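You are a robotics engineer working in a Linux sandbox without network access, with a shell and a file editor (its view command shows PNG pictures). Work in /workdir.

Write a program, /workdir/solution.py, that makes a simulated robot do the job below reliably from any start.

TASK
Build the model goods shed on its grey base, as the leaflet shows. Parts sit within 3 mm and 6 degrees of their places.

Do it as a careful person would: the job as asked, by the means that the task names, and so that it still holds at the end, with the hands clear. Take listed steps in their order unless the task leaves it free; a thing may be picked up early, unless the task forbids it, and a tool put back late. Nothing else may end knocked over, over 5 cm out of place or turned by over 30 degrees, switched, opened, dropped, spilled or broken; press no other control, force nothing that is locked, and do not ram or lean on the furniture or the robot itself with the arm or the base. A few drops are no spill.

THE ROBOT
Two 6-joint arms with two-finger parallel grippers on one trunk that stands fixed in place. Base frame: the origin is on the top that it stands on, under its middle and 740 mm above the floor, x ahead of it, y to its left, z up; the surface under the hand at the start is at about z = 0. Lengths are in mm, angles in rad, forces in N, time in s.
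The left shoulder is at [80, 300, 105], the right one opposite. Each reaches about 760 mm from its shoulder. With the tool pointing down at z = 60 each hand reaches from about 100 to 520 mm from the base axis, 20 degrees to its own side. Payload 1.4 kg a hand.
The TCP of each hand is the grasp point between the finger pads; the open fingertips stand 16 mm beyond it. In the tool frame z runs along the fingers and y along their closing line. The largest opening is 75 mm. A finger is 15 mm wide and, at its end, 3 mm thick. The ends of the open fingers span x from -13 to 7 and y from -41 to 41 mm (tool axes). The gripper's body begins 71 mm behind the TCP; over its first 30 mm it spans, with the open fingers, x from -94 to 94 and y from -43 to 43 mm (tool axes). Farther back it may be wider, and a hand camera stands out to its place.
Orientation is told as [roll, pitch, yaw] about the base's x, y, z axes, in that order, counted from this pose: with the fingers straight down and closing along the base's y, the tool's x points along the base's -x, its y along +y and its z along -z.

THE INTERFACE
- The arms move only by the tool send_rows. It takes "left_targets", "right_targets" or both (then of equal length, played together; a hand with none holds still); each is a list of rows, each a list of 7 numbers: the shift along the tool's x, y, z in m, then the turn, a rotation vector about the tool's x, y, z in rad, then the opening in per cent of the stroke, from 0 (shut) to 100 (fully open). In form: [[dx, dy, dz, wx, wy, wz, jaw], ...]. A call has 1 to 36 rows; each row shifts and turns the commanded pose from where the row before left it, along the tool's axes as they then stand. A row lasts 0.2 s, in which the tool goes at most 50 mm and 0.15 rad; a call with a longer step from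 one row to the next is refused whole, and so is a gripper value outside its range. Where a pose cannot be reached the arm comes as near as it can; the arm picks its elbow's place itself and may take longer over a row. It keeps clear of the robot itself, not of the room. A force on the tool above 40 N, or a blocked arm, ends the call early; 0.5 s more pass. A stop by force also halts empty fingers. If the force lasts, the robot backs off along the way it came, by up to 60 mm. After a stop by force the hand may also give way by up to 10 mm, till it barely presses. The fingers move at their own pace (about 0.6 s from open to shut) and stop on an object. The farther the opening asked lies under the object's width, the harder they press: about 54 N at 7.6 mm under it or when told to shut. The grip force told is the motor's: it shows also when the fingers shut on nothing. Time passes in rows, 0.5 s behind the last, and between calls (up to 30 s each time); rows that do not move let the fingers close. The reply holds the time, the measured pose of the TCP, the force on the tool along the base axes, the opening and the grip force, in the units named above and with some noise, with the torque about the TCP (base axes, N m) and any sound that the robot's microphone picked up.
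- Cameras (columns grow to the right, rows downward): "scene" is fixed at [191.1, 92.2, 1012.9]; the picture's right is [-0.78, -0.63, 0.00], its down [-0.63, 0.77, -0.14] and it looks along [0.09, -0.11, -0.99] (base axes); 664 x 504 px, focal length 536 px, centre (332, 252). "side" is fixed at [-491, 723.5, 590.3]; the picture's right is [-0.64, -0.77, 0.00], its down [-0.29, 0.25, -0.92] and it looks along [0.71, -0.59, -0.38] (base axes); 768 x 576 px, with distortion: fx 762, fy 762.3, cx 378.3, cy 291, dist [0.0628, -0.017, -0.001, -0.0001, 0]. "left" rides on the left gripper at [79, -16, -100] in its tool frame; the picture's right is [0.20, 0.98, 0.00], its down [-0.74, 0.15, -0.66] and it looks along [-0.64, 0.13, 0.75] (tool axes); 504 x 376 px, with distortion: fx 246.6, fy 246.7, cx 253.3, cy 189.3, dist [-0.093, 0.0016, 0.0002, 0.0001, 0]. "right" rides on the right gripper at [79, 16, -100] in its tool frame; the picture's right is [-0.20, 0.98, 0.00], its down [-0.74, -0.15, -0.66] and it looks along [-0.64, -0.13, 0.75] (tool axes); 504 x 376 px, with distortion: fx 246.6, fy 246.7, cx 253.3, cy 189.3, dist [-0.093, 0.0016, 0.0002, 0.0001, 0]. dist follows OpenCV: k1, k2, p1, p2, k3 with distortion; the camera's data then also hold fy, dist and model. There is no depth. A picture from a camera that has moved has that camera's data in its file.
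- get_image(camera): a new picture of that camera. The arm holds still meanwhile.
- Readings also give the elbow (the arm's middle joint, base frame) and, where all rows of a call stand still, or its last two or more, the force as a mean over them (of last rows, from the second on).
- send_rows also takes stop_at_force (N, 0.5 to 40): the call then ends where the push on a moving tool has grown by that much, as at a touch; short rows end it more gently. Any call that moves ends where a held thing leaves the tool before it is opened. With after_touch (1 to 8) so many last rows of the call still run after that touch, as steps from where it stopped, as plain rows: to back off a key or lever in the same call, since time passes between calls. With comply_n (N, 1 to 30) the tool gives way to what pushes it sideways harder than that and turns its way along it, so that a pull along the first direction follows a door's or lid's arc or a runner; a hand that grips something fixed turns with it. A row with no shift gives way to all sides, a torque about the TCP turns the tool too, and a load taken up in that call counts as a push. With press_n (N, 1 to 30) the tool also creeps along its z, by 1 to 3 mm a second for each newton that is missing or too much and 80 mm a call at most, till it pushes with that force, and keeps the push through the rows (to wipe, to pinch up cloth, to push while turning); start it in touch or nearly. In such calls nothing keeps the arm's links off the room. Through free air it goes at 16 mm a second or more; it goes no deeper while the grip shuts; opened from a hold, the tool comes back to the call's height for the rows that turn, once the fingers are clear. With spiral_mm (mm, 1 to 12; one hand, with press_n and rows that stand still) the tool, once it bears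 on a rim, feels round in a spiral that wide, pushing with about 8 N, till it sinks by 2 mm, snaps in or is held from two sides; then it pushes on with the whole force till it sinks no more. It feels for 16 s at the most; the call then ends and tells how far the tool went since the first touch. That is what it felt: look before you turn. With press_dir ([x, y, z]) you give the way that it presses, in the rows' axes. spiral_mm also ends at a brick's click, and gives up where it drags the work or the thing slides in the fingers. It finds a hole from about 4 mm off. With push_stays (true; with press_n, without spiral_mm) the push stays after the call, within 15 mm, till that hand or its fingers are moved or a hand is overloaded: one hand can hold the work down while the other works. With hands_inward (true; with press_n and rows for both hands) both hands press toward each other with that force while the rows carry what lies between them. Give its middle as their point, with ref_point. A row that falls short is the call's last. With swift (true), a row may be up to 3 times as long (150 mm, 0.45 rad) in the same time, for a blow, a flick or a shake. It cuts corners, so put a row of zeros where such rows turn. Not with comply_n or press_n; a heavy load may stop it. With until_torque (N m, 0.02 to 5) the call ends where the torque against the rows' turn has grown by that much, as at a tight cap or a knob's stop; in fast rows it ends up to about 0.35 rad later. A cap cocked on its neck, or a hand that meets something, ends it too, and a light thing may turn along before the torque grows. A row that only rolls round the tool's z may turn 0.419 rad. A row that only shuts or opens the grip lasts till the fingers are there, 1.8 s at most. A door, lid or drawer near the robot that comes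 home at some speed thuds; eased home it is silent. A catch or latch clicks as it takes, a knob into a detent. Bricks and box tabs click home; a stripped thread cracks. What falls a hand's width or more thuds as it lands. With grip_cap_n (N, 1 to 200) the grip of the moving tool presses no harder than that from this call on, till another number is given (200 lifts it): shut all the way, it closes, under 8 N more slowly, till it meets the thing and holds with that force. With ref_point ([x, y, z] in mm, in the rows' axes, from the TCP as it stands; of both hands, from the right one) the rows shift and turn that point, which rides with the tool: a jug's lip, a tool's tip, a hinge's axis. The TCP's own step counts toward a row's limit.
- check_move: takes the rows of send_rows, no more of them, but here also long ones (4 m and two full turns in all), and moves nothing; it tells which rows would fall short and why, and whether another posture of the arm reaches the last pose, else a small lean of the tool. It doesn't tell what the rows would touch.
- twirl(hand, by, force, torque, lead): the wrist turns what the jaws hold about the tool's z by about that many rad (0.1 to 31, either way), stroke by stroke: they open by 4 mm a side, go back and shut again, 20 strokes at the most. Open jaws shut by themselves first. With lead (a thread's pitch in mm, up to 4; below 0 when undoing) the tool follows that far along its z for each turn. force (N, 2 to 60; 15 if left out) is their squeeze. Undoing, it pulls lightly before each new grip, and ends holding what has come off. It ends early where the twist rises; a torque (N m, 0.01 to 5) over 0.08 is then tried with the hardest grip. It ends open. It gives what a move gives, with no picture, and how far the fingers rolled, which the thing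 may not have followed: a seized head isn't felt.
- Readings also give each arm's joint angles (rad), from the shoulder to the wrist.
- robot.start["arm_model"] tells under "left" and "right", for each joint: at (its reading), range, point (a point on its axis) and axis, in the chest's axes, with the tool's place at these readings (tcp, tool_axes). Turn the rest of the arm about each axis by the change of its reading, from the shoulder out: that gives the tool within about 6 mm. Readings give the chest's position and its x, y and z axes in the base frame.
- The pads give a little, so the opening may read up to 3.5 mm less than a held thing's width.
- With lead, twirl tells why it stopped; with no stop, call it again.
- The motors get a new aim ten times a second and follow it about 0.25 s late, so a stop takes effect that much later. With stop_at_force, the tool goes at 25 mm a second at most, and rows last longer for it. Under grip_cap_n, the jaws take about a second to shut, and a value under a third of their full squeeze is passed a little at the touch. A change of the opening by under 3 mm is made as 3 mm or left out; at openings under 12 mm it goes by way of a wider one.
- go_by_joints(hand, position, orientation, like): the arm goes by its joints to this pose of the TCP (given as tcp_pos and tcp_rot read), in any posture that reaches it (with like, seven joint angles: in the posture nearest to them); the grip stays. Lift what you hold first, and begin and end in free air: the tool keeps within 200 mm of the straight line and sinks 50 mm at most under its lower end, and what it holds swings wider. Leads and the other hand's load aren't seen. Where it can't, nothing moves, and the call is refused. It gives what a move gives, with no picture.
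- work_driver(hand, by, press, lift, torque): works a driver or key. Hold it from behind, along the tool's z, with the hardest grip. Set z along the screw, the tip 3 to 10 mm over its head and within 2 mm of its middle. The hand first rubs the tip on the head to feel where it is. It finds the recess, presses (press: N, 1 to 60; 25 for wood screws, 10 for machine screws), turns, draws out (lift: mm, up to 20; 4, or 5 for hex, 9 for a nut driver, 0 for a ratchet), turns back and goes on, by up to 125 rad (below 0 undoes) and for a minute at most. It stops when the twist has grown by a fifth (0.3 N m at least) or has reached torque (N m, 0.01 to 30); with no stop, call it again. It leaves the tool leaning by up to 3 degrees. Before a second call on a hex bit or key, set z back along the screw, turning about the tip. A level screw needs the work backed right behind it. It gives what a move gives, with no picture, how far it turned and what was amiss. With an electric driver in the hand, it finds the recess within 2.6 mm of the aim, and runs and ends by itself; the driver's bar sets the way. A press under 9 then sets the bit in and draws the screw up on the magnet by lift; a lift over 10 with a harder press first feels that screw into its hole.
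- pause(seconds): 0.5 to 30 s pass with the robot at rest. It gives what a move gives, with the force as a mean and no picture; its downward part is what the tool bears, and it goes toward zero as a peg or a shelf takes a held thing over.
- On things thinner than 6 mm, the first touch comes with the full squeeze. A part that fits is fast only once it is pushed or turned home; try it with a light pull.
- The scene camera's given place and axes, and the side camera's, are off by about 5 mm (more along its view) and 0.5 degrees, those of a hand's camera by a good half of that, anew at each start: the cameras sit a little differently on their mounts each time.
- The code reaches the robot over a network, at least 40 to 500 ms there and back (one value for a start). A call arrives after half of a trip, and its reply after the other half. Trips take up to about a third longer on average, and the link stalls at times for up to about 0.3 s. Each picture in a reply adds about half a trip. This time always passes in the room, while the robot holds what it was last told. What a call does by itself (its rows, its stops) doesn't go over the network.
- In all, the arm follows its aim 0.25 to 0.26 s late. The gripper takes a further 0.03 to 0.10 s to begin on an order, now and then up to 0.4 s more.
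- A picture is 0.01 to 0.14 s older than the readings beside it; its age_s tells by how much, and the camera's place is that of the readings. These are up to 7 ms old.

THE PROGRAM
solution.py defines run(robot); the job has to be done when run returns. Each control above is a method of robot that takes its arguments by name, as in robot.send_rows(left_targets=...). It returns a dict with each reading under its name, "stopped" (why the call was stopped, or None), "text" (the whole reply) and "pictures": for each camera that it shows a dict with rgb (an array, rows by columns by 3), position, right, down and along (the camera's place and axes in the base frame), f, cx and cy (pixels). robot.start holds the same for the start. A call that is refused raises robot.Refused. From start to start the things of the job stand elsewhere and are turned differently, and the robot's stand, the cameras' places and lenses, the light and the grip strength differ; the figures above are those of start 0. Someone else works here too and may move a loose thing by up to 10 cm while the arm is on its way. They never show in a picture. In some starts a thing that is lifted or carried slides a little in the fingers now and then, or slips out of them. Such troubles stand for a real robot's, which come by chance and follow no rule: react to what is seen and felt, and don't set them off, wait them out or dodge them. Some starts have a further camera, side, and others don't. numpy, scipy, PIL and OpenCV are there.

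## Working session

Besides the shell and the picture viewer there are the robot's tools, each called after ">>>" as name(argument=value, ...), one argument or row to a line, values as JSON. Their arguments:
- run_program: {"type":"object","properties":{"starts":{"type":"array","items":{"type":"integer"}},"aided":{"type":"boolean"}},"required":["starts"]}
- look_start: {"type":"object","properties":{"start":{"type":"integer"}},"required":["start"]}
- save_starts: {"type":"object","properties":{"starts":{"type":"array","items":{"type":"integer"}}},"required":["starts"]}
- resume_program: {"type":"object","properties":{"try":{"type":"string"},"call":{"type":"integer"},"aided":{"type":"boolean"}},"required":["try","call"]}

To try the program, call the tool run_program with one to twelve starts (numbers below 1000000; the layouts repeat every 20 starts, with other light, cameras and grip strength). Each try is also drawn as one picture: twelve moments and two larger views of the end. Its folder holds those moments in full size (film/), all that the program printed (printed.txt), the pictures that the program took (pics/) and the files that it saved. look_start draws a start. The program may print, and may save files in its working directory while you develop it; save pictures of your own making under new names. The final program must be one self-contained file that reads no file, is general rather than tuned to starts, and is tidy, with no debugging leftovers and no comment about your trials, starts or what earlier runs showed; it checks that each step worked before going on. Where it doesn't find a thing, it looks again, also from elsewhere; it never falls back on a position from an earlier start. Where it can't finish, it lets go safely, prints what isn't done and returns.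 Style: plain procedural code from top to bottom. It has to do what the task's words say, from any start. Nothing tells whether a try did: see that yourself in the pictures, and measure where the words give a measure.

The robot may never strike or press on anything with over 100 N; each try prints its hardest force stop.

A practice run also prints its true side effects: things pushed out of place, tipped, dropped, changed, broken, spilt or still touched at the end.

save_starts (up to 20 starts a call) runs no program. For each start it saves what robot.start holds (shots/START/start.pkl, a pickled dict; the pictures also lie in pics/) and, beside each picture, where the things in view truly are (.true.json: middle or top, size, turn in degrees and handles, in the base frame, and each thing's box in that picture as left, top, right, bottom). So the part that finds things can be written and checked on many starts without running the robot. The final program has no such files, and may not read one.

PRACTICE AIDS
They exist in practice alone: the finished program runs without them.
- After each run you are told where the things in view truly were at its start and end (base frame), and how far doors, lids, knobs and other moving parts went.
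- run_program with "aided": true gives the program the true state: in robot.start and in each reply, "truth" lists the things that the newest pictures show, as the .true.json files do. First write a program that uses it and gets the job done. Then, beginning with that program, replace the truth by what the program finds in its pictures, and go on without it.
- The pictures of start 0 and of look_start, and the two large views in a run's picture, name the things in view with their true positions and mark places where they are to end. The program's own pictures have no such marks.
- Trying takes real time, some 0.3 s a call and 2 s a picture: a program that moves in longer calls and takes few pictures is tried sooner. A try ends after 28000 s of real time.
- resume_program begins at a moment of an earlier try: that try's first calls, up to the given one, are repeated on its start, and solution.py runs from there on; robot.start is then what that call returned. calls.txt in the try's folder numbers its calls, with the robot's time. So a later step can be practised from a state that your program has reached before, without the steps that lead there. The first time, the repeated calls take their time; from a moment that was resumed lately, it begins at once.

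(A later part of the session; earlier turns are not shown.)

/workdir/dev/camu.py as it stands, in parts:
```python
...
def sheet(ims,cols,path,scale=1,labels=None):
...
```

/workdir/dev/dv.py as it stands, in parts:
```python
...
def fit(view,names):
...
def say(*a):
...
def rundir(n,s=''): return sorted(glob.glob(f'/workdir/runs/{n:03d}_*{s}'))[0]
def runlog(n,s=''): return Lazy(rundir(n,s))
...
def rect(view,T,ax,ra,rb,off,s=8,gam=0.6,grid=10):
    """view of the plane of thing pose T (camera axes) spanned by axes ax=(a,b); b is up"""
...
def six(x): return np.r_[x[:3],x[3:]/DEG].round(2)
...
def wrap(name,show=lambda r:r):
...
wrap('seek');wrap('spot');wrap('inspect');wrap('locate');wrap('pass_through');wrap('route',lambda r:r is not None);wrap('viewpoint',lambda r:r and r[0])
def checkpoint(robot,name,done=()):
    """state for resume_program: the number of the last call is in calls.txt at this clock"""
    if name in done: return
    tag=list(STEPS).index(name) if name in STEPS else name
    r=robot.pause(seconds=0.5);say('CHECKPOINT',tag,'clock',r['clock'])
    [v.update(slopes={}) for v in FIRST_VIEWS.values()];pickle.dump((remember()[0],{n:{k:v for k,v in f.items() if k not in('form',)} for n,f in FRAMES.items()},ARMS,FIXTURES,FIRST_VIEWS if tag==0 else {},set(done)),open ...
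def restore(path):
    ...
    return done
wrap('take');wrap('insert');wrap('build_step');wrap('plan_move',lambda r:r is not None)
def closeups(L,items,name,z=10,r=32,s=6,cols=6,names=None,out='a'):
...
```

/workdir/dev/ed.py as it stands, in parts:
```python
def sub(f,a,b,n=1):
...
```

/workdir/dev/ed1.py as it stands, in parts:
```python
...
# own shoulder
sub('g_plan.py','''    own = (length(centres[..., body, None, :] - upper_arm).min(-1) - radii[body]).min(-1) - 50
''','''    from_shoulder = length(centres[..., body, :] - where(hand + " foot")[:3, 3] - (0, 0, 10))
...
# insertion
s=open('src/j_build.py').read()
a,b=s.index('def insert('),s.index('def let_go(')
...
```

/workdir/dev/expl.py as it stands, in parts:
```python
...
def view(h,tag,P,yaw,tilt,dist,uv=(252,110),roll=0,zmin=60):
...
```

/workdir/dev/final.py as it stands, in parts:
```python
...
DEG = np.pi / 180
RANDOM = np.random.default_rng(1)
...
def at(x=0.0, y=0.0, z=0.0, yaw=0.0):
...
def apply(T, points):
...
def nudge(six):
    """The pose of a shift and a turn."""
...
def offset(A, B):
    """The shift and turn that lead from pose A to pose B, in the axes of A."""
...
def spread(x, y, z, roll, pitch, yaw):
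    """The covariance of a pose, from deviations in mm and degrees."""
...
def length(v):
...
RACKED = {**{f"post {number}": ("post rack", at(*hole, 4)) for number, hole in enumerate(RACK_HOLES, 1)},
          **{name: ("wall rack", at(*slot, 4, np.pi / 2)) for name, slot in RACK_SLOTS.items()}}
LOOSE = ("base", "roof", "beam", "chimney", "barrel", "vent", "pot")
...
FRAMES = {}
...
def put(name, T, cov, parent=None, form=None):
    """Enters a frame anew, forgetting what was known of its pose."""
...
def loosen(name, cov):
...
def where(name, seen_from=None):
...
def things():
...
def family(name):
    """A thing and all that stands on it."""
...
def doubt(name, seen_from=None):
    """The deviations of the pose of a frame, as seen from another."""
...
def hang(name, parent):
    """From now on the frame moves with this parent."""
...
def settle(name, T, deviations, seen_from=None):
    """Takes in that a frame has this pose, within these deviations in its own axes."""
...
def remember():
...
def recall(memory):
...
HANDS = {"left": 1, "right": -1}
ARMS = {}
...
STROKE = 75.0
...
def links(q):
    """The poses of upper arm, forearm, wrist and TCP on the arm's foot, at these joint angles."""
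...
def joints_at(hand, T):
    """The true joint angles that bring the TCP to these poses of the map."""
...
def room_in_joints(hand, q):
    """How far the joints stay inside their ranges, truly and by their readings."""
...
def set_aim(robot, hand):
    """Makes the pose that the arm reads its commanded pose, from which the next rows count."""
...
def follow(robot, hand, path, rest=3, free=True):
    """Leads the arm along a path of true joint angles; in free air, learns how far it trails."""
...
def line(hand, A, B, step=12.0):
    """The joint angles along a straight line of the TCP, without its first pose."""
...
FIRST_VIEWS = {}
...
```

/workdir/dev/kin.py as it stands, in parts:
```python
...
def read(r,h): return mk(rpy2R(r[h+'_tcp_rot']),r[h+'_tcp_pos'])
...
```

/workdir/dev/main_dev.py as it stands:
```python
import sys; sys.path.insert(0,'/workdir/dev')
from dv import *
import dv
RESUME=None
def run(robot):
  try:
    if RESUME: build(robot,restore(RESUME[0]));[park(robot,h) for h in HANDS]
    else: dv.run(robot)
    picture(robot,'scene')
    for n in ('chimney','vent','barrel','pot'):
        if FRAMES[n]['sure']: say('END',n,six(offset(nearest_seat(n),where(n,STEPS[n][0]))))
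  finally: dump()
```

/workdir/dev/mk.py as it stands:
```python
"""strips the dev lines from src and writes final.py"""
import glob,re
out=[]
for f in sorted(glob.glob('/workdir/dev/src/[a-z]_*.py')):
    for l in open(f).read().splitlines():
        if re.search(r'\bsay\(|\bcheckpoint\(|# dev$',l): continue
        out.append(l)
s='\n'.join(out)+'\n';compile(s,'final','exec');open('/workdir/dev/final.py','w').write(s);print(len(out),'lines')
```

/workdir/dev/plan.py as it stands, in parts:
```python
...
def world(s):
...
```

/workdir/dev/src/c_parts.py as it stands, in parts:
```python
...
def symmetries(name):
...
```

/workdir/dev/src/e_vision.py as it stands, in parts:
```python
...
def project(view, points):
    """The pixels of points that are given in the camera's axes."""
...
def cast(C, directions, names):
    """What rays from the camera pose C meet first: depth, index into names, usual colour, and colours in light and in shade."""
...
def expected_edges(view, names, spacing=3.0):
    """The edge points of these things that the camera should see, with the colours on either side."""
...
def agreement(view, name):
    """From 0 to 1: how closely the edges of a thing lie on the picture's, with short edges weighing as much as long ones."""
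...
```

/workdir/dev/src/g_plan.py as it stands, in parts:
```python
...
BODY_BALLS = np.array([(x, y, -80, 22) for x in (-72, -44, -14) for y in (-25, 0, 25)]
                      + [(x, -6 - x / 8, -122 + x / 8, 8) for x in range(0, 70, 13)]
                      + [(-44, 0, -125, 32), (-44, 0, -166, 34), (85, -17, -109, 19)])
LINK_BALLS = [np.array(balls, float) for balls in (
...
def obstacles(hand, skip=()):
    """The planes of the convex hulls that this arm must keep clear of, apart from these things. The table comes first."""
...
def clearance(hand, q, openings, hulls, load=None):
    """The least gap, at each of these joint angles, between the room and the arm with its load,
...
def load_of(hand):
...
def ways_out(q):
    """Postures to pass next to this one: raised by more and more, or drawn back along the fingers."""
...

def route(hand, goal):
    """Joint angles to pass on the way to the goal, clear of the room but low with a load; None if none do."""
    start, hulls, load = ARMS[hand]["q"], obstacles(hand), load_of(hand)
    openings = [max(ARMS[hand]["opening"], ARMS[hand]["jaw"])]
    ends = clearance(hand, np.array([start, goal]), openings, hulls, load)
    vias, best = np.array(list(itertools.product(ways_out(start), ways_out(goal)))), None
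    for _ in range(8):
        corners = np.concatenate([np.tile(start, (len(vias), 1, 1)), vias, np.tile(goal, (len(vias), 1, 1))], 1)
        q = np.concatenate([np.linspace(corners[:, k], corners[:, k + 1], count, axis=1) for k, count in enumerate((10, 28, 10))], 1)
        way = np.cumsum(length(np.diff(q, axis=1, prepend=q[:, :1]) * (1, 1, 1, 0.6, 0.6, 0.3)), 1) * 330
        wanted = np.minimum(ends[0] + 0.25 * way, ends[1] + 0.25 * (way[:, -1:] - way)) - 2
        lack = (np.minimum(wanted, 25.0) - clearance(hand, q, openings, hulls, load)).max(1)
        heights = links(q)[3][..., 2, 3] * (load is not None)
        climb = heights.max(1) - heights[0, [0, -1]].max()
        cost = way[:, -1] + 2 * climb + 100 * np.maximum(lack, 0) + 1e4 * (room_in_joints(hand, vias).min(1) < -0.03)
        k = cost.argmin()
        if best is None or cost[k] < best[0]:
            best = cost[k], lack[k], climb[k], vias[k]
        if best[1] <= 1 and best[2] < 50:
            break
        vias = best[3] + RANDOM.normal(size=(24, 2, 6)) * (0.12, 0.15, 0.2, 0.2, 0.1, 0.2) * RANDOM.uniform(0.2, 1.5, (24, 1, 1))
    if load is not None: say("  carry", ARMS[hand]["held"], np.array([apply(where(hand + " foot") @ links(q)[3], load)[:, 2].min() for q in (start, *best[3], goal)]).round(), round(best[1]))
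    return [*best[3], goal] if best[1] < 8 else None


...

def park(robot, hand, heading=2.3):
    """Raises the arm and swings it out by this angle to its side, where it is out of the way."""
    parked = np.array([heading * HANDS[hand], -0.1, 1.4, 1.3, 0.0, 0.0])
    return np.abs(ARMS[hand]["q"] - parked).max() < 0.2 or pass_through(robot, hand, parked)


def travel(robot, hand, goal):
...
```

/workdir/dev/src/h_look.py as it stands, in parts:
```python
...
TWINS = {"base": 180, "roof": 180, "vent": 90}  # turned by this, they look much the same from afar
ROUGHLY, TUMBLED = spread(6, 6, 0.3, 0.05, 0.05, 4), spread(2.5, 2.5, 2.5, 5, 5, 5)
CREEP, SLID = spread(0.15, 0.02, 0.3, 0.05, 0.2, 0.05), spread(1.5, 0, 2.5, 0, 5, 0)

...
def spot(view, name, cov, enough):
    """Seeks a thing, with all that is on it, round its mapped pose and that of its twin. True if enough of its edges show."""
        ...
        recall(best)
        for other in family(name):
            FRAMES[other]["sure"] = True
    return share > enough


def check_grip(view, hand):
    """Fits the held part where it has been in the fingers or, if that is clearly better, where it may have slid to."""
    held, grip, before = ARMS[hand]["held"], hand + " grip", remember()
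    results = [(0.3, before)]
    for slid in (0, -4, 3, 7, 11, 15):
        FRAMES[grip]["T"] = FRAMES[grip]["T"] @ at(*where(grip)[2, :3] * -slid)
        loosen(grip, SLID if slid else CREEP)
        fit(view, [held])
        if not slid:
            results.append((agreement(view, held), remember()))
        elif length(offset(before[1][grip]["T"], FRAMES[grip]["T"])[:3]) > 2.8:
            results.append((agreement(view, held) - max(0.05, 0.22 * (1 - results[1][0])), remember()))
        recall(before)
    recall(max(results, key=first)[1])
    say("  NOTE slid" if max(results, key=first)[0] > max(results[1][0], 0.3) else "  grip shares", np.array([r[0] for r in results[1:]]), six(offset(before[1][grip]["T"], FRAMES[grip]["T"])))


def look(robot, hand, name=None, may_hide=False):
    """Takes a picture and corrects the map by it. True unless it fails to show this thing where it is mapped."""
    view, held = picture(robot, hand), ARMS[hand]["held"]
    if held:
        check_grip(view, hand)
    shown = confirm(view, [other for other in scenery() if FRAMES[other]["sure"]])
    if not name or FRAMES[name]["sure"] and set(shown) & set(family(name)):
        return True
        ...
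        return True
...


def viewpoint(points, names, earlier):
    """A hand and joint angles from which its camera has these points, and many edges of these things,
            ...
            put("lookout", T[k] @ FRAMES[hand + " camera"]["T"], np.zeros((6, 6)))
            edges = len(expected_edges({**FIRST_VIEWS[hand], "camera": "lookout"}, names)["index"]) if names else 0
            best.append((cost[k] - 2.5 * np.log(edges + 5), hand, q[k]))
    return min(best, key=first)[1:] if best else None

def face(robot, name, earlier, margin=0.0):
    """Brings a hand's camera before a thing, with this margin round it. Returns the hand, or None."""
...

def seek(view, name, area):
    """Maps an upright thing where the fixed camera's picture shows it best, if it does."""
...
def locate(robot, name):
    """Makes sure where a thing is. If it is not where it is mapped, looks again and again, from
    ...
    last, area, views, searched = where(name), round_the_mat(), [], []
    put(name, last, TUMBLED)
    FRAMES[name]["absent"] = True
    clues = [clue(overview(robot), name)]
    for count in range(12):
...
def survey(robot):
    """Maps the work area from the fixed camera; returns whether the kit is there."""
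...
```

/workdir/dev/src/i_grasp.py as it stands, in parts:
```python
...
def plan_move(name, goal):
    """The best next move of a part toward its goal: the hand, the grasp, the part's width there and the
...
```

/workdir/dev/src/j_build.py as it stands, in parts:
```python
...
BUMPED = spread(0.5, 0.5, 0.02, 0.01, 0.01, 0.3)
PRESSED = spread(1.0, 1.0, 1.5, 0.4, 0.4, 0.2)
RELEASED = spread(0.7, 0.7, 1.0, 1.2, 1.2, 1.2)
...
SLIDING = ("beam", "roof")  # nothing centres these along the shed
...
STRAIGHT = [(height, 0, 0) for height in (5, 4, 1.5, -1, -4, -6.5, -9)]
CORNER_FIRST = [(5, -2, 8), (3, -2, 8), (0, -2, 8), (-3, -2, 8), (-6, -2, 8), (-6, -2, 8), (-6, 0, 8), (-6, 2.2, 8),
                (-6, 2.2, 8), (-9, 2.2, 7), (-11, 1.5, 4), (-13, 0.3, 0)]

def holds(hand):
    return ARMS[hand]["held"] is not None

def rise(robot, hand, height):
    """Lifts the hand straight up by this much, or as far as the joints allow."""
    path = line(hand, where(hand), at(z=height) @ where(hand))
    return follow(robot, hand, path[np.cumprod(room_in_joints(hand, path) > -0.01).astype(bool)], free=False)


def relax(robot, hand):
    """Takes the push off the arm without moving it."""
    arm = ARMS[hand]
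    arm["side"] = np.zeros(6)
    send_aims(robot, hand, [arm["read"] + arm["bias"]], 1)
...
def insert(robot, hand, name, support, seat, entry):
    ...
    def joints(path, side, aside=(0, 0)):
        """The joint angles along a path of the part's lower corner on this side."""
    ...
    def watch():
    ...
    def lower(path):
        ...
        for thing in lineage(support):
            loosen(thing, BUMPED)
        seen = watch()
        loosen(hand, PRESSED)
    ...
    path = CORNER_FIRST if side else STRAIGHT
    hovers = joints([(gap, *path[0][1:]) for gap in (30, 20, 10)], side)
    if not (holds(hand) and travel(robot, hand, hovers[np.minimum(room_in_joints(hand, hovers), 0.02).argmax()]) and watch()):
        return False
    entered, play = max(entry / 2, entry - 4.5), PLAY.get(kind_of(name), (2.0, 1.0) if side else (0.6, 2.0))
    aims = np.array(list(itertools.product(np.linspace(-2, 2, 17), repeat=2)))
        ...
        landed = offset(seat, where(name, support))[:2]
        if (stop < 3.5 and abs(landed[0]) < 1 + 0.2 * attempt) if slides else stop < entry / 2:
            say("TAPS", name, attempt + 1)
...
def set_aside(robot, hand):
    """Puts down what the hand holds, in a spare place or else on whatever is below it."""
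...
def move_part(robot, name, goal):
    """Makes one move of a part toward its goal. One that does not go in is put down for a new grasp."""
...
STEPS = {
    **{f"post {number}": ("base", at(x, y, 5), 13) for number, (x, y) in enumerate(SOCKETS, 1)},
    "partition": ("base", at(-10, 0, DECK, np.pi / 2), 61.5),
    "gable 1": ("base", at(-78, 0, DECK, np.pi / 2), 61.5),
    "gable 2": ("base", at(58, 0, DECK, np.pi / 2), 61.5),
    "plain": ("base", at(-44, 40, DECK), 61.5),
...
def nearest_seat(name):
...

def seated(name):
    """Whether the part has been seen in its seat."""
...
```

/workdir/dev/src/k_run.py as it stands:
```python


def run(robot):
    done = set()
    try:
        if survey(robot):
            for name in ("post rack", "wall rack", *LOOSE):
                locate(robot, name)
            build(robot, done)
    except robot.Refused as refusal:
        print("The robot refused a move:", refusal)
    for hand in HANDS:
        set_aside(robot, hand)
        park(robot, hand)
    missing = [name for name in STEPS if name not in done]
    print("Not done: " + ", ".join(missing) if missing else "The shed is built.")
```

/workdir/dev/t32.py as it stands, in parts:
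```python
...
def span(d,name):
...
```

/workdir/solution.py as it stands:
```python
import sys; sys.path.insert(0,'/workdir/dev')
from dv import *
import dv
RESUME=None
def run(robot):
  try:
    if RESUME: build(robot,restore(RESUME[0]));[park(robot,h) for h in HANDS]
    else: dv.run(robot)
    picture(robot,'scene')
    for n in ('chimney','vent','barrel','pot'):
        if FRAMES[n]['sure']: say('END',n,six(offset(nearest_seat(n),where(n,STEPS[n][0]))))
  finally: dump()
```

View /workdir/v/a.png

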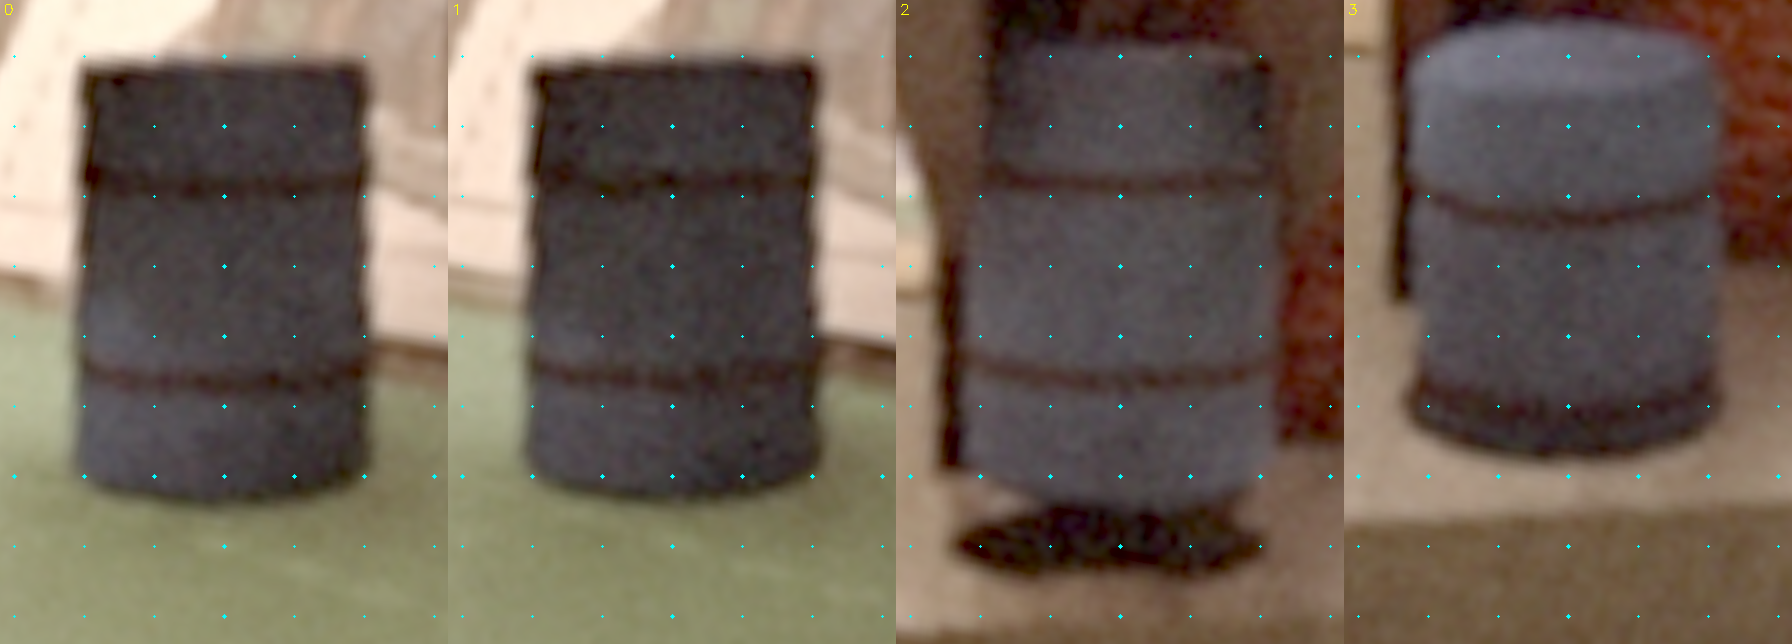

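```bash
cd /workdir/dev; cp -r src src_030; cat > e31.py <<'E'
from ed import sub
import re
def between(f,a,b,new):
    p='/workdir/dev/src/'+f;s=open(p).read();i=s.index(a);j=s.index(b,i) if b else len(s);open(p,'w').write(s[:i]+new+s[j:])
# ---- route
between('g_plan.py','def route(','def park(','''def legs(corners):
    """About how far the hand goes from each of these postures to the next."""
    return length(np.diff(corners, axis=-2) * (330, 330, 330, 200, 200, 100)) + 1e-6


def postures_along(corners, ways):
    """The postures that lie so far along the legs between these corners."""
    sizes = legs(corners)[..., None, :]
    return corners[..., :1, :] + np.clip((ways[..., None] - np.cumsum(sizes, -1)) / sizes + 1, 0, 1) @ np.diff(corners, axis=-2)


def route(hand, goal):
    """Joint angles that lead to the goal, clear of the room but low with a load, and slowly at either end; None if none do."""
    start, hulls, load = ARMS[hand]["q"], obstacles(hand), load_of(hand)
    openings = [max(ARMS[hand]["opening"], ARMS[hand]["jaw"])]
    ends = clearance(hand, np.array([start, goal]), openings, hulls, load)
    tries, best = np.array(list(itertools.product([start], ways_out(start), ways_out(goal), [goal]))), None
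    for _ in range(12):
        total = legs(tries).sum(1)
        ways = total[:, None] * np.sin(np.linspace(0, np.pi / 2, 56)) ** 2
        q = postures_along(tries, ways)
        wanted = np.minimum(np.minimum(ends[0] + 0.25 * ways, ends[1] + 0.25 * (total[:, None] - ways)) - 2, 25)
        lack = ((wanted - clearance(hand, q, openings, hulls, load)) / (1 + np.maximum(wanted, 0) / 8)).max(1)
        heights = links(q)[3][..., 2, 3] * (load is not None)
        climb = heights.max(1) - heights[0, [0, -1]].max()
        cost = total + 2 * climb + 300 * np.maximum(lack, 0) + 1e4 * (room_in_joints(hand, tries[:, 1:3]).min(1) < -0.03)
        k = cost.argmin()
        if best is None or cost[k] < best[0]:
            best = cost[k], lack[k], climb[k], tries[k]
        if best[1] < 0.4 and best[2] < 50:
            break
        tries = np.repeat([best[3]], 24, axis=0)
        tries[:, 1:3] += RANDOM.normal(size=(24, 2, 6)) * (0.12, 0.15, 0.2, 0.2, 0.1, 0.2) * RANDOM.uniform(0.05, 1.3, (24, 2, 1))
    say("  carry" if load is not None else "  way", ARMS[hand]["held"], ends.round(), round(best[1], 1), round(best[2]))
    marks = np.cumsum(legs(best[3]))
    slowly = np.array([way for way in (4, 12, 25, 45, 70, 100) if way < marks[-1] / 2])
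    return postures_along(best[3], np.sort(np.r_[marks[:2], marks, slowly, marks[-1] - slowly])) if best[1] < 2.5 else None


def pass_through(robot, hand, goal):
    """Brings the arm to these joint angles, clear of the room; a move that ends early is planned anew."""
    for _ in range(3):
        set_aim(robot, hand)
        path = None if np.isnan(goal).any() else route(hand, goal)
        if path is not None and follow(robot, hand, path):
            return True
    return False


''')
sub('g_plan.py','-122 + x / 8, 8)','-122 + x / 8, 10)')
sub('g_plan.py','(85, -17, -109, 19)','(85, -17, -109, 21)')
# ---- slides
sub('h_look.py','CREEP, SLID = spread(0.15, 0.02, 0.3, 0.05, 0.2, 0.05), spread(1.5, 0, 2.5, 0, 5, 0)','CREEP, SLID = spread(0.15, 0.02, 0.3, 0.05, 0.2, 0.05), spread(0.5, 0, 0.5, 0, 3.5, 0)')
between('h_look.py','def check_grip','def look(','''def check_grip(view, hand):
    """Fits the held part where it has been in the fingers or, if that is clearly better and
    shows in the picture, where it may have slid down to."""
    held, grip, before = ARMS[hand]["held"], hand + " grip", remember()
    down, results = np.r_[-where(grip)[2, :3] * (1, 0, 1), 0, 0, 0], [(0.3, before)]

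    def outline():
        return project(view, apply(where(held, view["camera"]), FRAMES[held]["form"]["outline"]))

    unmoved = outline()
    for slid in (0, -4, 3, 7, 11, 15):
        FRAMES[grip]["T"] = FRAMES[grip]["T"] @ nudge(slid * down)
        loosen(grip, SLID + 6 * np.outer(down, down) if slid else CREEP)
        fit(view, [held])
        if not slid:
            results.append((agreement(view, held), remember()))
        elif length(outline() - unmoved).mean() > 2.2:
            results.append((agreement(view, held) - max(0.05, 0.22 * (1 - results[1][0])), remember()))
        recall(before)
    recall(max(results, key=first)[1])
    say("  NOTE slid" if max(results, key=first)[0] > max(results[1][0], 0.3) else "  grip shares", np.array([r[0] for r in results[1:]]), six(offset(before[1][grip]["T"], FRAMES[grip]["T"])))


''')
# ---- viewpoints
sub('h_look.py','''            edges = len(expected_edges({**FIRST_VIEWS[hand], "camera": "lookout"}, names)["index"]) if names else 0
            best.append((cost[k] - 2.5 * np.log(edges + 5), hand, q[k]))''','''            edges = np.bincount(expected_edges({**FIRST_VIEWS[hand], "camera": "lookout"}, names)["index"], minlength=len(names))
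            best.append((cost[k] - 3 * np.log(edges + 5).mean(), hand, q[k]))''')
between('h_look.py','def face(','def seek(','''def face(robot, name, earlier, margin=0.0, besides=()):
    """Brings a hand's camera before a thing, with this margin round it and these other things in view. Returns the hand, or None."""
    points = apply(where(name), FRAMES[name]["form"]["outline"])
    chosen = viewpoint(np.concatenate([points - (margin, margin, 0), points + (margin, margin, 0)]), [*family(name), *besides], earlier)
    if chosen:
        ARMS[chosen[0]]["jaw"] = STROKE
    return chosen[0] if chosen and travel(robot, *chosen) else None


def inspect(robot, name):
    """Looks at a thing from near by, and if need be from elsewhere. True if it is where it is mapped."""
    earlier = []
    for _ in range(2):
        hand = face(robot, name, earlier)
        if hand and look(robot, hand, name):
            return True
        earlier += [where(hand + " camera")] if hand else []
    return False


def gauge(robot, name, support):
    """Measures anew, from two sides or more, how a part sits on its support."""
    loosen(name, UNSETTLED)
    earlier = []
    for count in range(5):
        hand = face(robot, name, earlier, 10, [support])
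        if hand and look(robot, hand, name, may_hide=True):
            earlier.append(where(hand + " camera"))
        say("  gauged", name, hand, hand and where(hand + " camera", "base")[:3, 3].round(), six(offset(nearest_seat(name), where(name, support))), doubt(name, support)[:3])
        if len(earlier) > 1 and (doubt(name, support)[:3] < 0.25 + 0.12 * count).all():
            break


''')
sub('h_look.py','ROUGHLY, TUMBLED = spread(6, 6, 0.3, 0.05, 0.05, 4), spread(2.5, 2.5, 2.5, 5, 5, 5)','ROUGHLY, TUMBLED, UNSETTLED = spread(6, 6, 0.3, 0.05, 0.05, 4), spread(2.5, 2.5, 2.5, 5, 5, 5), spread(2, 1, 2, 1.5, 1.5, 1)')
sub('h_look.py','''    put(name, last, TUMBLED)
    FRAMES[name]["absent"] = True
''','''    for other in family(name):
        FRAMES[other]["sure"] &= name not in STEPS
    put(name, last, TUMBLED)
    FRAMES[name]["absent"] = True
''')
# ---- insertion
between('j_build.py','CORNER_FIRST = [','def holds','''CORNER_FIRST = [(5, -0.9, 6), (3, -0.9, 6), (0.5, -0.9, 6), (-2, -0.9, 6), (-4.5, -0.9, 6), (-4.5, -0.9, 6), (-4.5, 0.5, 6),
                (-4.5, 0.5, 6), (-7.5, 0.5, 5.5), (-10, 0.4, 3), (-12, 0, 0)]


''')
between('j_build.py','def rise(','def relax','''def rise(robot, hand, height):
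    """Lifts the hand straight up by this much, or as far as the joints and the things above it allow."""
    path = line(hand, where(hand), at(z=height) @ where(hand), 9.0)
    free = clearance(hand, np.nan_to_num([ARMS[hand]["q"], *path]), [ARMS[hand]["opening"]], obstacles(hand))
    usable = (room_in_joints(hand, path) > -0.01) & (free[1:] > min(free[0], 2) - 2.5)
    if not usable.all(): say("  rise cut", round(height), int(np.cumprod(usable).sum()), len(usable), free.min().round(1))
    return follow(robot, hand, path[np.cumprod(usable).astype(bool)], free=False)


''')
sub('j_build.py','''            loosen(thing, BUMPED)
        seen''','''            loosen(thing, DRAGGED if thing in SLIDING else BUMPED)
        seen''')
sub('j_build.py','PRESSED =','DRAGGED = spread(1.2, 0.3, 0.1, 0.05, 0.05, 0.2)\nPRESSED =')
sub('j_build.py','''    hovers = joints([(gap, *path[0][1:]) for gap in (30, 20, 10)], side)
    if not (holds(hand) and travel(robot, hand, hovers[np.minimum(room_in_joints(hand, hovers), 0.02).argmax()]) and watch()):
        return False
''','''    asides = np.array(list(itertools.product((0, -12, 12), repeat=2)))
    hovers = np.array([joints([(gap, *path[0][1:]) for gap in (30, 20, 10)], side, aside) for aside in asides])
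    free = clearance(hand, np.nan_to_num(hovers), [ARMS[hand]["width"]], obstacles(hand), load_of(hand))
    worth = 1000 * np.minimum(room_in_joints(hand, hovers), 0.02) + np.minimum(free, 18) - 0.3 * length(asides)[:, None]
    if not (travel(robot, hand, hovers.reshape(-1, 6)[worth.argmax()]) and watch()):
        return False
''')
sub('j_build.py','''        if (stop < 3.5 and abs(landed[0]) < 1 + 0.2 * attempt) if slides else stop < entry / 2:''','''        if stop < min(3.5 + 0.3 * attempt, entry / 2) and not (slides and abs(landed[0]) > 0.9 + 0.2 * attempt):''')
between('j_build.py','def seated(',None,'''def seated(name, slack=2.1):
    """Whether the part has been seen in its seat; one that can slide there may be off along the shed by this slack."""
    miss = offset(nearest_seat(name), where(name, STEPS[name][0]))
    return (FRAMES[name]["sure"] and name in things() and abs(miss[0]) < (slack if name in SLIDING else 3.2) and abs(miss[1]) < 3.2
            and -5 < miss[2] < 3.2 and length(miss[3:5]) < 5.5 * DEG and (abs(miss[5]) < 5.5 * DEG or len(symmetries(name)) > 4))


def build_step(robot, name):
    """Sets one part, in several moves if need be. True if it has been seen in its seat."""
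    support, slack = STEPS[name][0], 2.1
    for moves in range(12):
        if not all(FRAMES[thing]["sure"] or locate(robot, thing) for thing in (support, name)):
            break
        if name not in RACKED and FRAMES[name]["parent"] == support:
            gauge(robot, name, support)
        say("  seated?", name, FRAMES[name]["sure"], six(offset(nearest_seat(name), where(name, support))), six(doubt(name, support)))
        if seated(name, slack):
            hang(name, support)
            along, about = 5 if name in SLIDING else 0.5, 1.5 if len(symmetries(name)) < 5 else 30
            settle(name, nearest_seat(name), (along, 0.5, 0.4, 0.4, 0.4, about), support)
            return True
        if FRAMES[name]["sure"]:
            move_part(robot, name, STEPS[name])
            slack = min(1.3 + 0.2 * moves, 2.1)
    return False


def undone():
    """The parts that do not show in their seats, in the leaflet's order, apart from those that the roof covers."""
    names = list(STEPS)
    return [name for name in names[names.index("roof") if FRAMES["roof"]["parent"] else 0:] if not seated(name)]


def build(robot):
    """Takes up the first step that is undone till none is, and then checks that the roof has not slid meanwhile."""
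    for _ in range(3 * len(STEPS)):
        name = (undone() + ["roof"])[0]
        checkpoint(robot, name)
        if not build_step(robot, name) or name == "roof" and not undone():
            return
''')
open('src/k_run.py','w').write('''

def run(robot):
    if not survey(robot):
        print("Not done: the kit is not to be seen.")
        return
    try:
        for name in ("post rack", "wall rack", *LOOSE):
            locate(robot, name)
        build(robot)
    except robot.Refused as refusal:
        print("The robot refused a move:", refusal)
    for hand in HANDS:
        set_aside(robot, hand)
        park(robot, hand)
    print("Not done: " + ", ".join(undone()) if undone() else "The shed is built.")
''')
s=open('dv.py').read()
s=s.replace('''def checkpoint(robot,name,done=()):''','''SEEN=set()
def checkpoint(robot,name,done=()):''').replace('''    if name in done: return
''','''    if name in SEEN: say('NOTE recheck',name,FRAMES[name]['sure'],six(offset(nearest_seat(name),where(name,STEPS[name][0]))));return
    SEEN.add(name)
''').replace("wrap('take');","wrap('gauge');wrap('take');")
open('dv.py','w').write(s)
sub('/workdir/dev/main_dev.py',"build(robot,restore(RESUME[0]));[park(robot,h) for h in HANDS]","restore(RESUME[0]);build(robot);[park(robot,h) for h in HANDS];print(undone())")
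E
PYTHONPATH=. python e31.py && python mk.py; cat plan.py | head -30
```

```text
1960 lines
from dv import *
import dv
SC={**pickle.load(open('sca.pkl','rb')),**pickle.load(open('scb.pkl','rb'))}
def world(s):
    FRAMES.clear();COV[:]=0;FIXTURES.clear();enter_arms(start(s));enter_fixtures(start(s)['pictures']['scene']['position']);enter_kit()
    FIRST_VIEWS.update({h:make_view(h+' camera',start(s)['pictures'][h]) for h in HANDS});W=SC[s][0];FRAMES['mat']['T']=W['mat'];middle=W['mat'][:2,3]
    FIXTURES["unknown"]=beside_the_mat()
    for n in ('leaflet','base','roof','beam','chimney','barrel','vent','pot'): put(n,W[n],np.zeros((6,6)),None,FORMS[n])
if __name__=='__main__':
  W=[0]
  def s2(*a):
    if a[0]=='STEP': W[0]=a[3]
  dv.say=s2
  for s in map(int,sys.argv[1:]) if sys.argv[1:] else range(20):
    world(s);out=[];t=time.time()
    for name,goal in STEPS.items():
        o=''
        for k in range(4):
            m=plan_move(name,goal)
            if not m: o+='*';break
            h,g,wd,pl=m;o+=f"{h[0]}{round(np.arcsin(-(where(name)@g)[2,0])/DEG/10):d}:{min(9,int(W[0]*10))}"
            put(name,pl[1],np.zeros((6,6)),pl[0])
            if pl[0]==goal[0]: break
            o+='>'
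        put(name,goal[1],np.zeros((6,6)),goal[0]);out.append(o)
    print('%2d'%s,' '.join(out),round(time.time()-t),flush=True)
  print('  ',' '.join(f'{s[:4]:4}' for s in STEPS))
```

```bash
cd /workdir/dev; cat > t34.py <<'E'
from dv import *
from t32 import span
ims=[];lab=[]
for run,st in ((28,'2009'),(28,'2001'),(28,'2002'),(28,'2004'),(30,'2010'),(30,'2025')):
    L=runlog(run,st);n=0
    for i in span(rundir(run,st),'post'):
        v=load(L[i],-1);T=where('base',v['camera']);p=apply(T,[(85,-36,18)]);px=project(v,p)[0]
        if p[0,2]<20 or length(p[0])>260 or (px<50).any() or (px>v['size']-50).any(): continue
        d=cast(where(v['camera']),p/p[:,2:],things())[0][0]
        if d<p[0,2]-1: continue
        n+=1
        if n%4==1 and n<9: ims.append(rect(v,T@at(85,-36,0),(0,1),(-20,20),(-20,20),18,s=8,gam=0.6,grid=5));lab.append((st,i))
sheet(ims,6,'/workdir/v/a.png',1,lab)
E
OMP_NUM_THREADS=1 python t34.py
```

```text
(no output)
```

View /workdir/v/a.png

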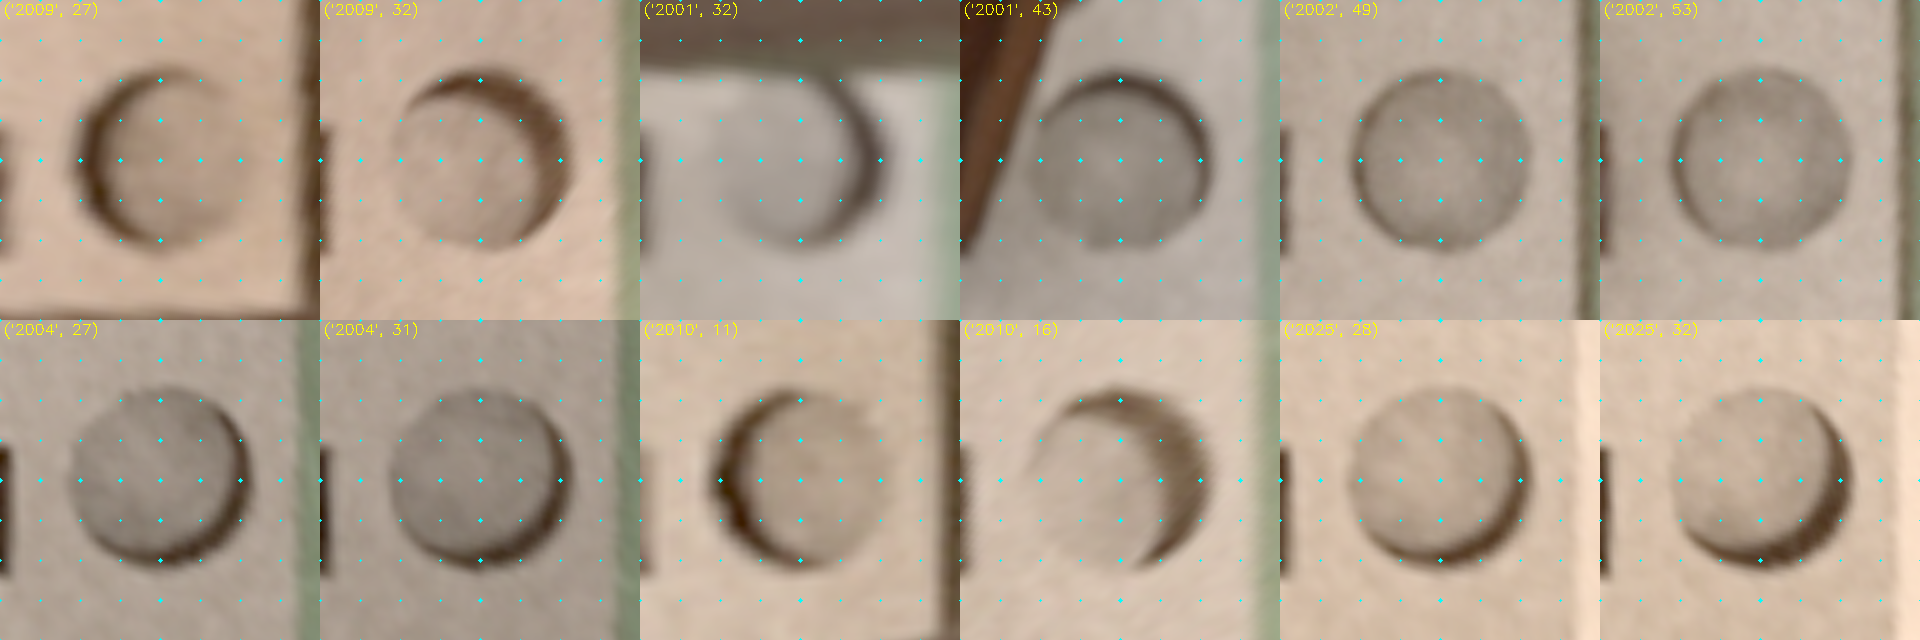

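```bash
cd /workdir/dev; cp main_dev.py ../solution.py; cat > t35.py <<'E'
from plan import *
world(10)
for h in HANDS:
  for name in ('post 1','barrel'):
    m=plan_move(name,STEPS[name])
    t=time.time();g=joints_at(m[0],at(z=40)@where(name)@m[1]);r=route(m[0],g);print(None if r is None else r.shape,round(time.time()-t,1))
print(undone())
E
OMP_NUM_THREADS=1 python t35.py
```

```text
STEP post 1 right 0.98 tilt 0 [ 0.  0. 57.] 16 1.0 base [-78. -40.   5.] 0
plan_move post 1 -> True 0.1s
  way None [39.  7.] -0.6 0
route right -> True 0.1s
(17, 6) 0.1
STEP barrel left 0.7 tilt 0 [ 0.  0. 31.] 21.4 0.71 base [ 85.  -36.   12.2] 0
plan_move barrel -> True 2.2s
  way None [17. 17.] 0.4 0
route left -> True 0.0s
(17, 6) 0.0
STEP post 1 right 0.98 tilt 0 [ 0.  0. 57.] 16 1.0 base [-78. -40.   5.] 0
plan_move post 1 -> True 0.1s
  way None [39.  7.] -0.6 0
route right -> True 0.0s
(17, 6) 0.0
STEP barrel left 0.7 tilt 0 [ 0.  0. 31.] 21.4 0.71 base [ 85.  -36.   12.2] 0
plan_move barrel -> True 2.1s
  way None [17. 17.] 0.4 0
route left -> True 0.0s
(17, 6) 0.0
['post 1', 'post 2', 'post 3', 'post 4', 'post 5', 'post 6', 'partition', 'gable 1', 'gable 2', 'plain', 'window 1', 'door', 'window 2', 'beam', 'roof', 'chimney', 'vent', 'barrel', 'pot']
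```

>>> run_program(
  starts=[2030,2045,2046,2013],
)

```text
start 2030: the program ran to its end; ended at 1598 s after 703 calls; force stops 0; side effects: none; picture: runs/031_start2030/film.png
truly, at the start (base frame, mm): goods shed base middle [264.0, -71.0, 10.0], turned -100.0 degrees; grooved timber post middle [160.0, -227.0, 41.0], turned -90.0 degrees; grooved timber post middle [160.0, -275.0, 41.0], turned -90.0 degrees; grooved timber post middle [160.0, -323.0, 41.0], turned -90.0 degrees; grooved timber post middle [210.0, -227.0, 41.0], turned -90.0 degrees; grooved timber post middle [210.0, -275.0, 41.0], turned -90.0 degrees; grooved timber post middle [210.0, -323.0, 41.0], turned -90.0 degrees; door panel middle [161.0, 127.0, 35.0], turned -90.0 degrees; window panel middle [207.0, 127.0, 35.0], turned -90.0 degrees; window panel middle [253.0, 127.0, 35.0], turned -90.0 degrees; plain brick panel middle [299.0, 127.0, 35.0], turned -90.0 degrees; plastered partition middle [161.0, 217.0, 50.0], turned -90.0 degrees; brick gable middle [230.0, 217.0, 50.0], turned -90.0 degrees; brick gable middle [300.0, 217.0, 50.0], turned -90.0 degrees; ridge beam middle [355.0, 227.0, 8.0], turned -63.0 degrees; slate roof middle [339.0, -324.0, 26.0], turned -13.0 degrees
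truly, at the end (base frame, mm): goods shed base middle [265.0, -71.0, 10.0], turned -100.0 degrees; grooved timber post middle [215.0, -121.0, 42.0], turned -10.0 degrees; grooved timber post middle [294.0, -135.0, 42.0], turned -100.0 degrees; grooved timber post middle [318.0, -1.0, 42.0], turned -100.0 degrees; grooved timber post middle [227.0, -54.0, 42.0], turned 168.0 degrees; door panel middle [234.0, -20.0, 49.0], turned -101.0 degrees; window panel middle [299.0, -102.0, 49.0], turned -100.0 degrees; window panel middle [220.0, -88.0, 49.0], turned -100.0 degrees; plain brick panel middle [312.0, -34.0, 49.0], turned -100.0 degrees; plastered partition middle [266.0, -61.0, 64.0], turned -10.0 degrees; brick gable middle [279.0, 6.0, 64.0], turned -10.0 degrees; brick gable middle [254.0, -128.0, 64.0], turned 171.0 degrees; ridge beam middle [266.0, -60.0, 106.0], turned -100.0 degrees; slate roof middle [266.0, -62.0, 101.0], turned -100.0 degrees; brick chimney middle [257.0, -111.0, 139.0], turned 79.0 degrees; chimney pot middle [257.0, -111.0, 165.0], turned -135.0 degrees
The shed is built.

start 2045: the program ran to its end; ended at 1993 s after 903 calls; force stops 0; side effects: none; picture: runs/031_start2045/film.png
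truly, at the start (base frame, mm): goods shed base middle [322.0, -41.0, 10.0], turned -160.0 degrees; grooved timber post middle [260.0, -227.0, 41.0], turned -90.0 degrees; grooved timber post middle [260.0, -275.0, 41.0], turned -90.0 degrees; grooved timber post middle [260.0, -323.0, 41.0], turned -90.0 degrees; grooved timber post middle [310.0, -227.0, 41.0], turned -90.0 degrees; grooved timber post middle [310.0, -275.0, 41.0], turned -90.0 degrees; grooved timber post middle [310.0, -323.0, 41.0], turned -90.0 degrees; door panel middle [261.0, 127.0, 35.0], turned -90.0 degrees; window panel middle [307.0, 127.0, 35.0], turned -90.0 degrees; window panel middle [353.0, 127.0, 35.0], turned -90.0 degrees; plain brick panel middle [399.0, 127.0, 35.0], turned -90.0 degrees; plastered partition middle [261.0, 217.0, 50.0], turned -90.0 degrees; brick gable middle [330.0, 217.0, 50.0], turned -90.0 degrees; brick gable middle [400.0, 217.0, 50.0], turned -90.0 degrees; ridge beam middle [547.0, 249.0, 8.0], turned 23.0 degrees; slate roof middle [431.0, -304.0, 26.0], turned -90.0 degrees
truly, at the end (base frame, mm): goods shed base middle [322.0, -41.0, 10.0], turned -160.0 degrees; grooved timber post middle [345.0, -76.0, 42.0], turned 20.0 degrees; grooved timber post middle [254.0, -23.0, 42.0], turned 20.0 degrees; grooved timber post middle [281.0, -99.0, 42.0], turned 110.0 degrees; grooved timber post middle [382.0, 23.0, 42.0], turned -160.0 degrees; grooved timber post middle [409.0, -52.0, 42.0], turned -160.0 degrees; grooved timber post middle [318.0, 0.0, 42.0], turned -70.0 degrees; door panel middle [350.0, 12.0, 49.0], turned 20.0 degrees; window panel middle [313.0, -87.0, 49.0], turned -160.0 degrees; window panel middle [286.0, -11.0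, 49.0], turned -160.0 degrees; plain brick panel middle [377.0, -63.0, 49.0], turned -160.0 degrees; plastered partition middle [332.0, -38.0, 64.0], turned -70.0 degrees; brick gable middle [397.0, -15.0, 64.0], turned -70.0 degrees; brick gable middle [268.0, -61.0, 64.0], turned -70.0 degrees; ridge beam middle [333.0, -38.0, 106.0], turned 20.0 degrees; slate roof middle [333.0, -38.0, 101.0], turned -160.0 degrees
The shed is built.

start 2046: the program ran to its end; ended at 2045 s after 880 calls; force stops 0; side effects: none; picture: runs/031_start2046/film.png
truly, at the start (base frame, mm): goods shed base middle [337.0, -46.0, 10.0], turned -89.0 degrees; grooved timber post middle [260.0, -227.0, 41.0], turned -90.0 degrees; grooved timber post middle [260.0, -275.0, 41.0], turned -90.0 degrees; grooved timber post middle [260.0, -323.0, 41.0], turned -90.0 degrees; grooved timber post middle [310.0, -227.0, 41.0], turned -90.0 degrees; grooved timber post middle [310.0, -275.0, 41.0], turned -90.0 degrees; grooved timber post middle [310.0, -323.0, 41.0], turned -90.0 degrees; door panel middle [261.0, 127.0, 35.0], turned -90.0 degrees; window panel middle [307.0, 127.0, 35.0], turned -90.0 degrees; window panel middle [353.0, 127.0, 35.0], turned -90.0 degrees; plain brick panel middle [399.0, 127.0, 35.0], turned -90.0 degrees; plastered partition middle [261.0, 217.0, 50.0], turned -90.0 degrees; brick gable middle [330.0, 217.0, 50.0], turned -90.0 degrees; brick gable middle [400.0, 217.0, 50.0], turned -90.0 degrees; ridge beam middle [583.0, 191.0, 8.0], turned -175.0 degrees; slate roof middle [430.0, -265.0, 26.0], turned -90.0 degrees
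truly, at the end (base frame, mm): goods shed base middle [337.0, -46.0, 10.0], turned -89.0 degrees; grooved timber post middle [377.0, -36.0, 42.0], turned -89.0 degrees; grooved timber post middle [297.0, -105.0, 42.0], turned -89.0 degrees; grooved timber post middle [377.0, -104.0, 42.0], turned 91.0 degrees; grooved timber post middle [296.0, 32.0, 42.0], turned -89.0 degrees; grooved timber post middle [376.0, 33.0, 42.0], turned 1.0 degrees; grooved timber post middle [297.0, -37.0, 42.0], turned 1.0 degrees; door panel middle [296.0, -2.0, 49.0], turned -90.0 degrees; window panel middle [377.0, -69.0, 49.0], turned -89.0 degrees; window panel middle [297.0, -70.0, 49.0], turned -90.0 degrees; plain brick panel middle [376.0, -1.0, 49.0], turned -89.0 degrees; plastered partition middle [337.0, -36.0, 64.0], turned 0.0 degrees; brick gable middle [337.0, 33.0, 64.0], turned -179.0 degrees; brick gable middle [337.0, -104.0, 64.0], turned 1.0 degrees; ridge beam middle [337.0, -36.0, 106.0], turned 90.0 degrees; slate roof middle [337.0, -34.0, 101.0], turned -90.0 degrees
Not done: pot

start 2013: the program crashed; ended at 1350 s after 599 calls; force stops 0; side effects: none; picture: runs/031_start2013/film.png
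truly, at the start (base frame, mm): goods shed base middle [270.0, -10.0, 10.0], turned -88.0 degrees; grooved timber post middle [210.0, -177.0, 41.0], turned -90.0 degrees; grooved timber post middle [210.0, -225.0, 41.0], turned -90.0 degrees; grooved timber post middle [210.0, -273.0, 41.0], turned -90.0 degrees; grooved timber post middle [260.0, -177.0, 41.0], turned -90.0 degrees; grooved timber post middle [260.0, -225.0, 41.0], turned -90.0 degrees; grooved timber post middle [260.0, -273.0, 41.0], turned -90.0 degrees; door panel middle [211.0, 177.0, 35.0], turned -90.0 degrees; window panel middle [257.0, 177.0, 35.0], turned -90.0 degrees; window panel middle [303.0, 177.0, 35.0], turned -90.0 degrees; plain brick panel middle [349.0, 177.0, 35.0], turned -90.0 degrees; plastered partition middle [211.0, 267.0, 50.0], turned -90.0 degrees; brick gable middle [280.0, 267.0, 50.0], turned -90.0 degrees; brick gable middle [350.0, 267.0, 50.0], turned -90.0 degrees; ridge beam middle [427.0, 160.0, 8.0], turned -125.0 degrees; slate roof middle [416.0, -203.0, 26.0], turned -87.0 degrees
truly, at the end (base frame, mm): goods shed base middle [270.0, -10.0, 10.0], turned -88.0 degrees; grooved timber post middle [309.0, 1.0, 42.0], turned 2.0 degrees; grooved timber post middle [232.0, -70.0, 42.0], turned 2.0 degrees; grooved timber post middle [312.0, -67.0, 42.0], turned 92.0 degrees; grooved timber post middle [227.0, 67.0, 42.0], turned 92.0 degrees; grooved timber post middle [307.0, 69.0, 42.0], turned -88.0 degrees; grooved timber post middle [229.0, -1.0, 42.0], turned 92.0 degrees; door panel middle [228.0, 33.0, 49.0], turned -88.0 degrees; window panel middle [310.0, -34.0, 49.0], turned -88.0 degrees; window panel middle [231.0, -36.0, 49.0],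 turned -88.0 degrees; plain brick panel middle [308.0, 36.0, 49.0], turned -88.0 degrees; plastered partition middle [269.0, 0.0, 64.0], turned 2.0 degrees; brick gable middle [267.0, 68.0, 64.0], turned 2.0 degrees; brick gable middle [271.0, -68.0, 64.0], turned -178.0 degrees; ridge beam middle [269.0, 0.0, 106.0], turned 92.0 degrees; slate roof middle [417.0, -203.0, 26.0], turned -87.0 degrees
Traceback (most recent call last):
  File "solution.py", line 8, in run
    else: dv.run(robot)
          ~~~~~~^^^^^^^
  File "/workdir/dev/src/k_run.py", line 10, in run
    build(robot)
    ~~~~~^^^^^^^
  File "/workdir/dev/src/j_build.py", line 275, in build
    if not build_step(robot, name) or name == "roof" and not undone():
           ~~~~~~~~~~^^^^^^^^^^^^^
  File "/workdir/dev/dv.py", line 89, in g
    t=time.time();r=f(*a,**k);say(name,*[x for x in a if isinstance(x,str)],'->',show(r),f'{time.time()-t:.1f}s');return r
                    ~^^^^^^^^
  File "/workdir/dev/src/j_build.py", line 259, in build_step
    move_part(robot, name, STEPS[name])
    ~~~~~~~~~^^^^^^^^^^^^^^^^^^^^^^^^^^
  File "/workdir/dev/src/j_build.py", line 205, in move_part
    deliver(robot, hand, place)
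    ~~~~~~~^^^^^^^^^^^^^^^^^^^^
  File "/workdir/dev/src/j_build.py", line 177, in deliver
    if insert(robot, hand, name, *place):
       ~~~~~~^^^^^^^^^^^^^^^^^^^^^^^^^^^
  File "/workdir/dev/dv.py", line 89, in g
    t=time.time();r=f(*a,**k);say(name,*[x for x in a if isinstance(x,str)],'->',show(r),f'{time.time()-t:.1f}s');return r
                    ~^^^^^^^^
  File "/workdir/dev/src/j_build.py", line 92, in insert
    form, slides = FRAMES[name]["form"], support and name in SLIDING
                   ~~~~~~^^^^^^
KeyError: None
```

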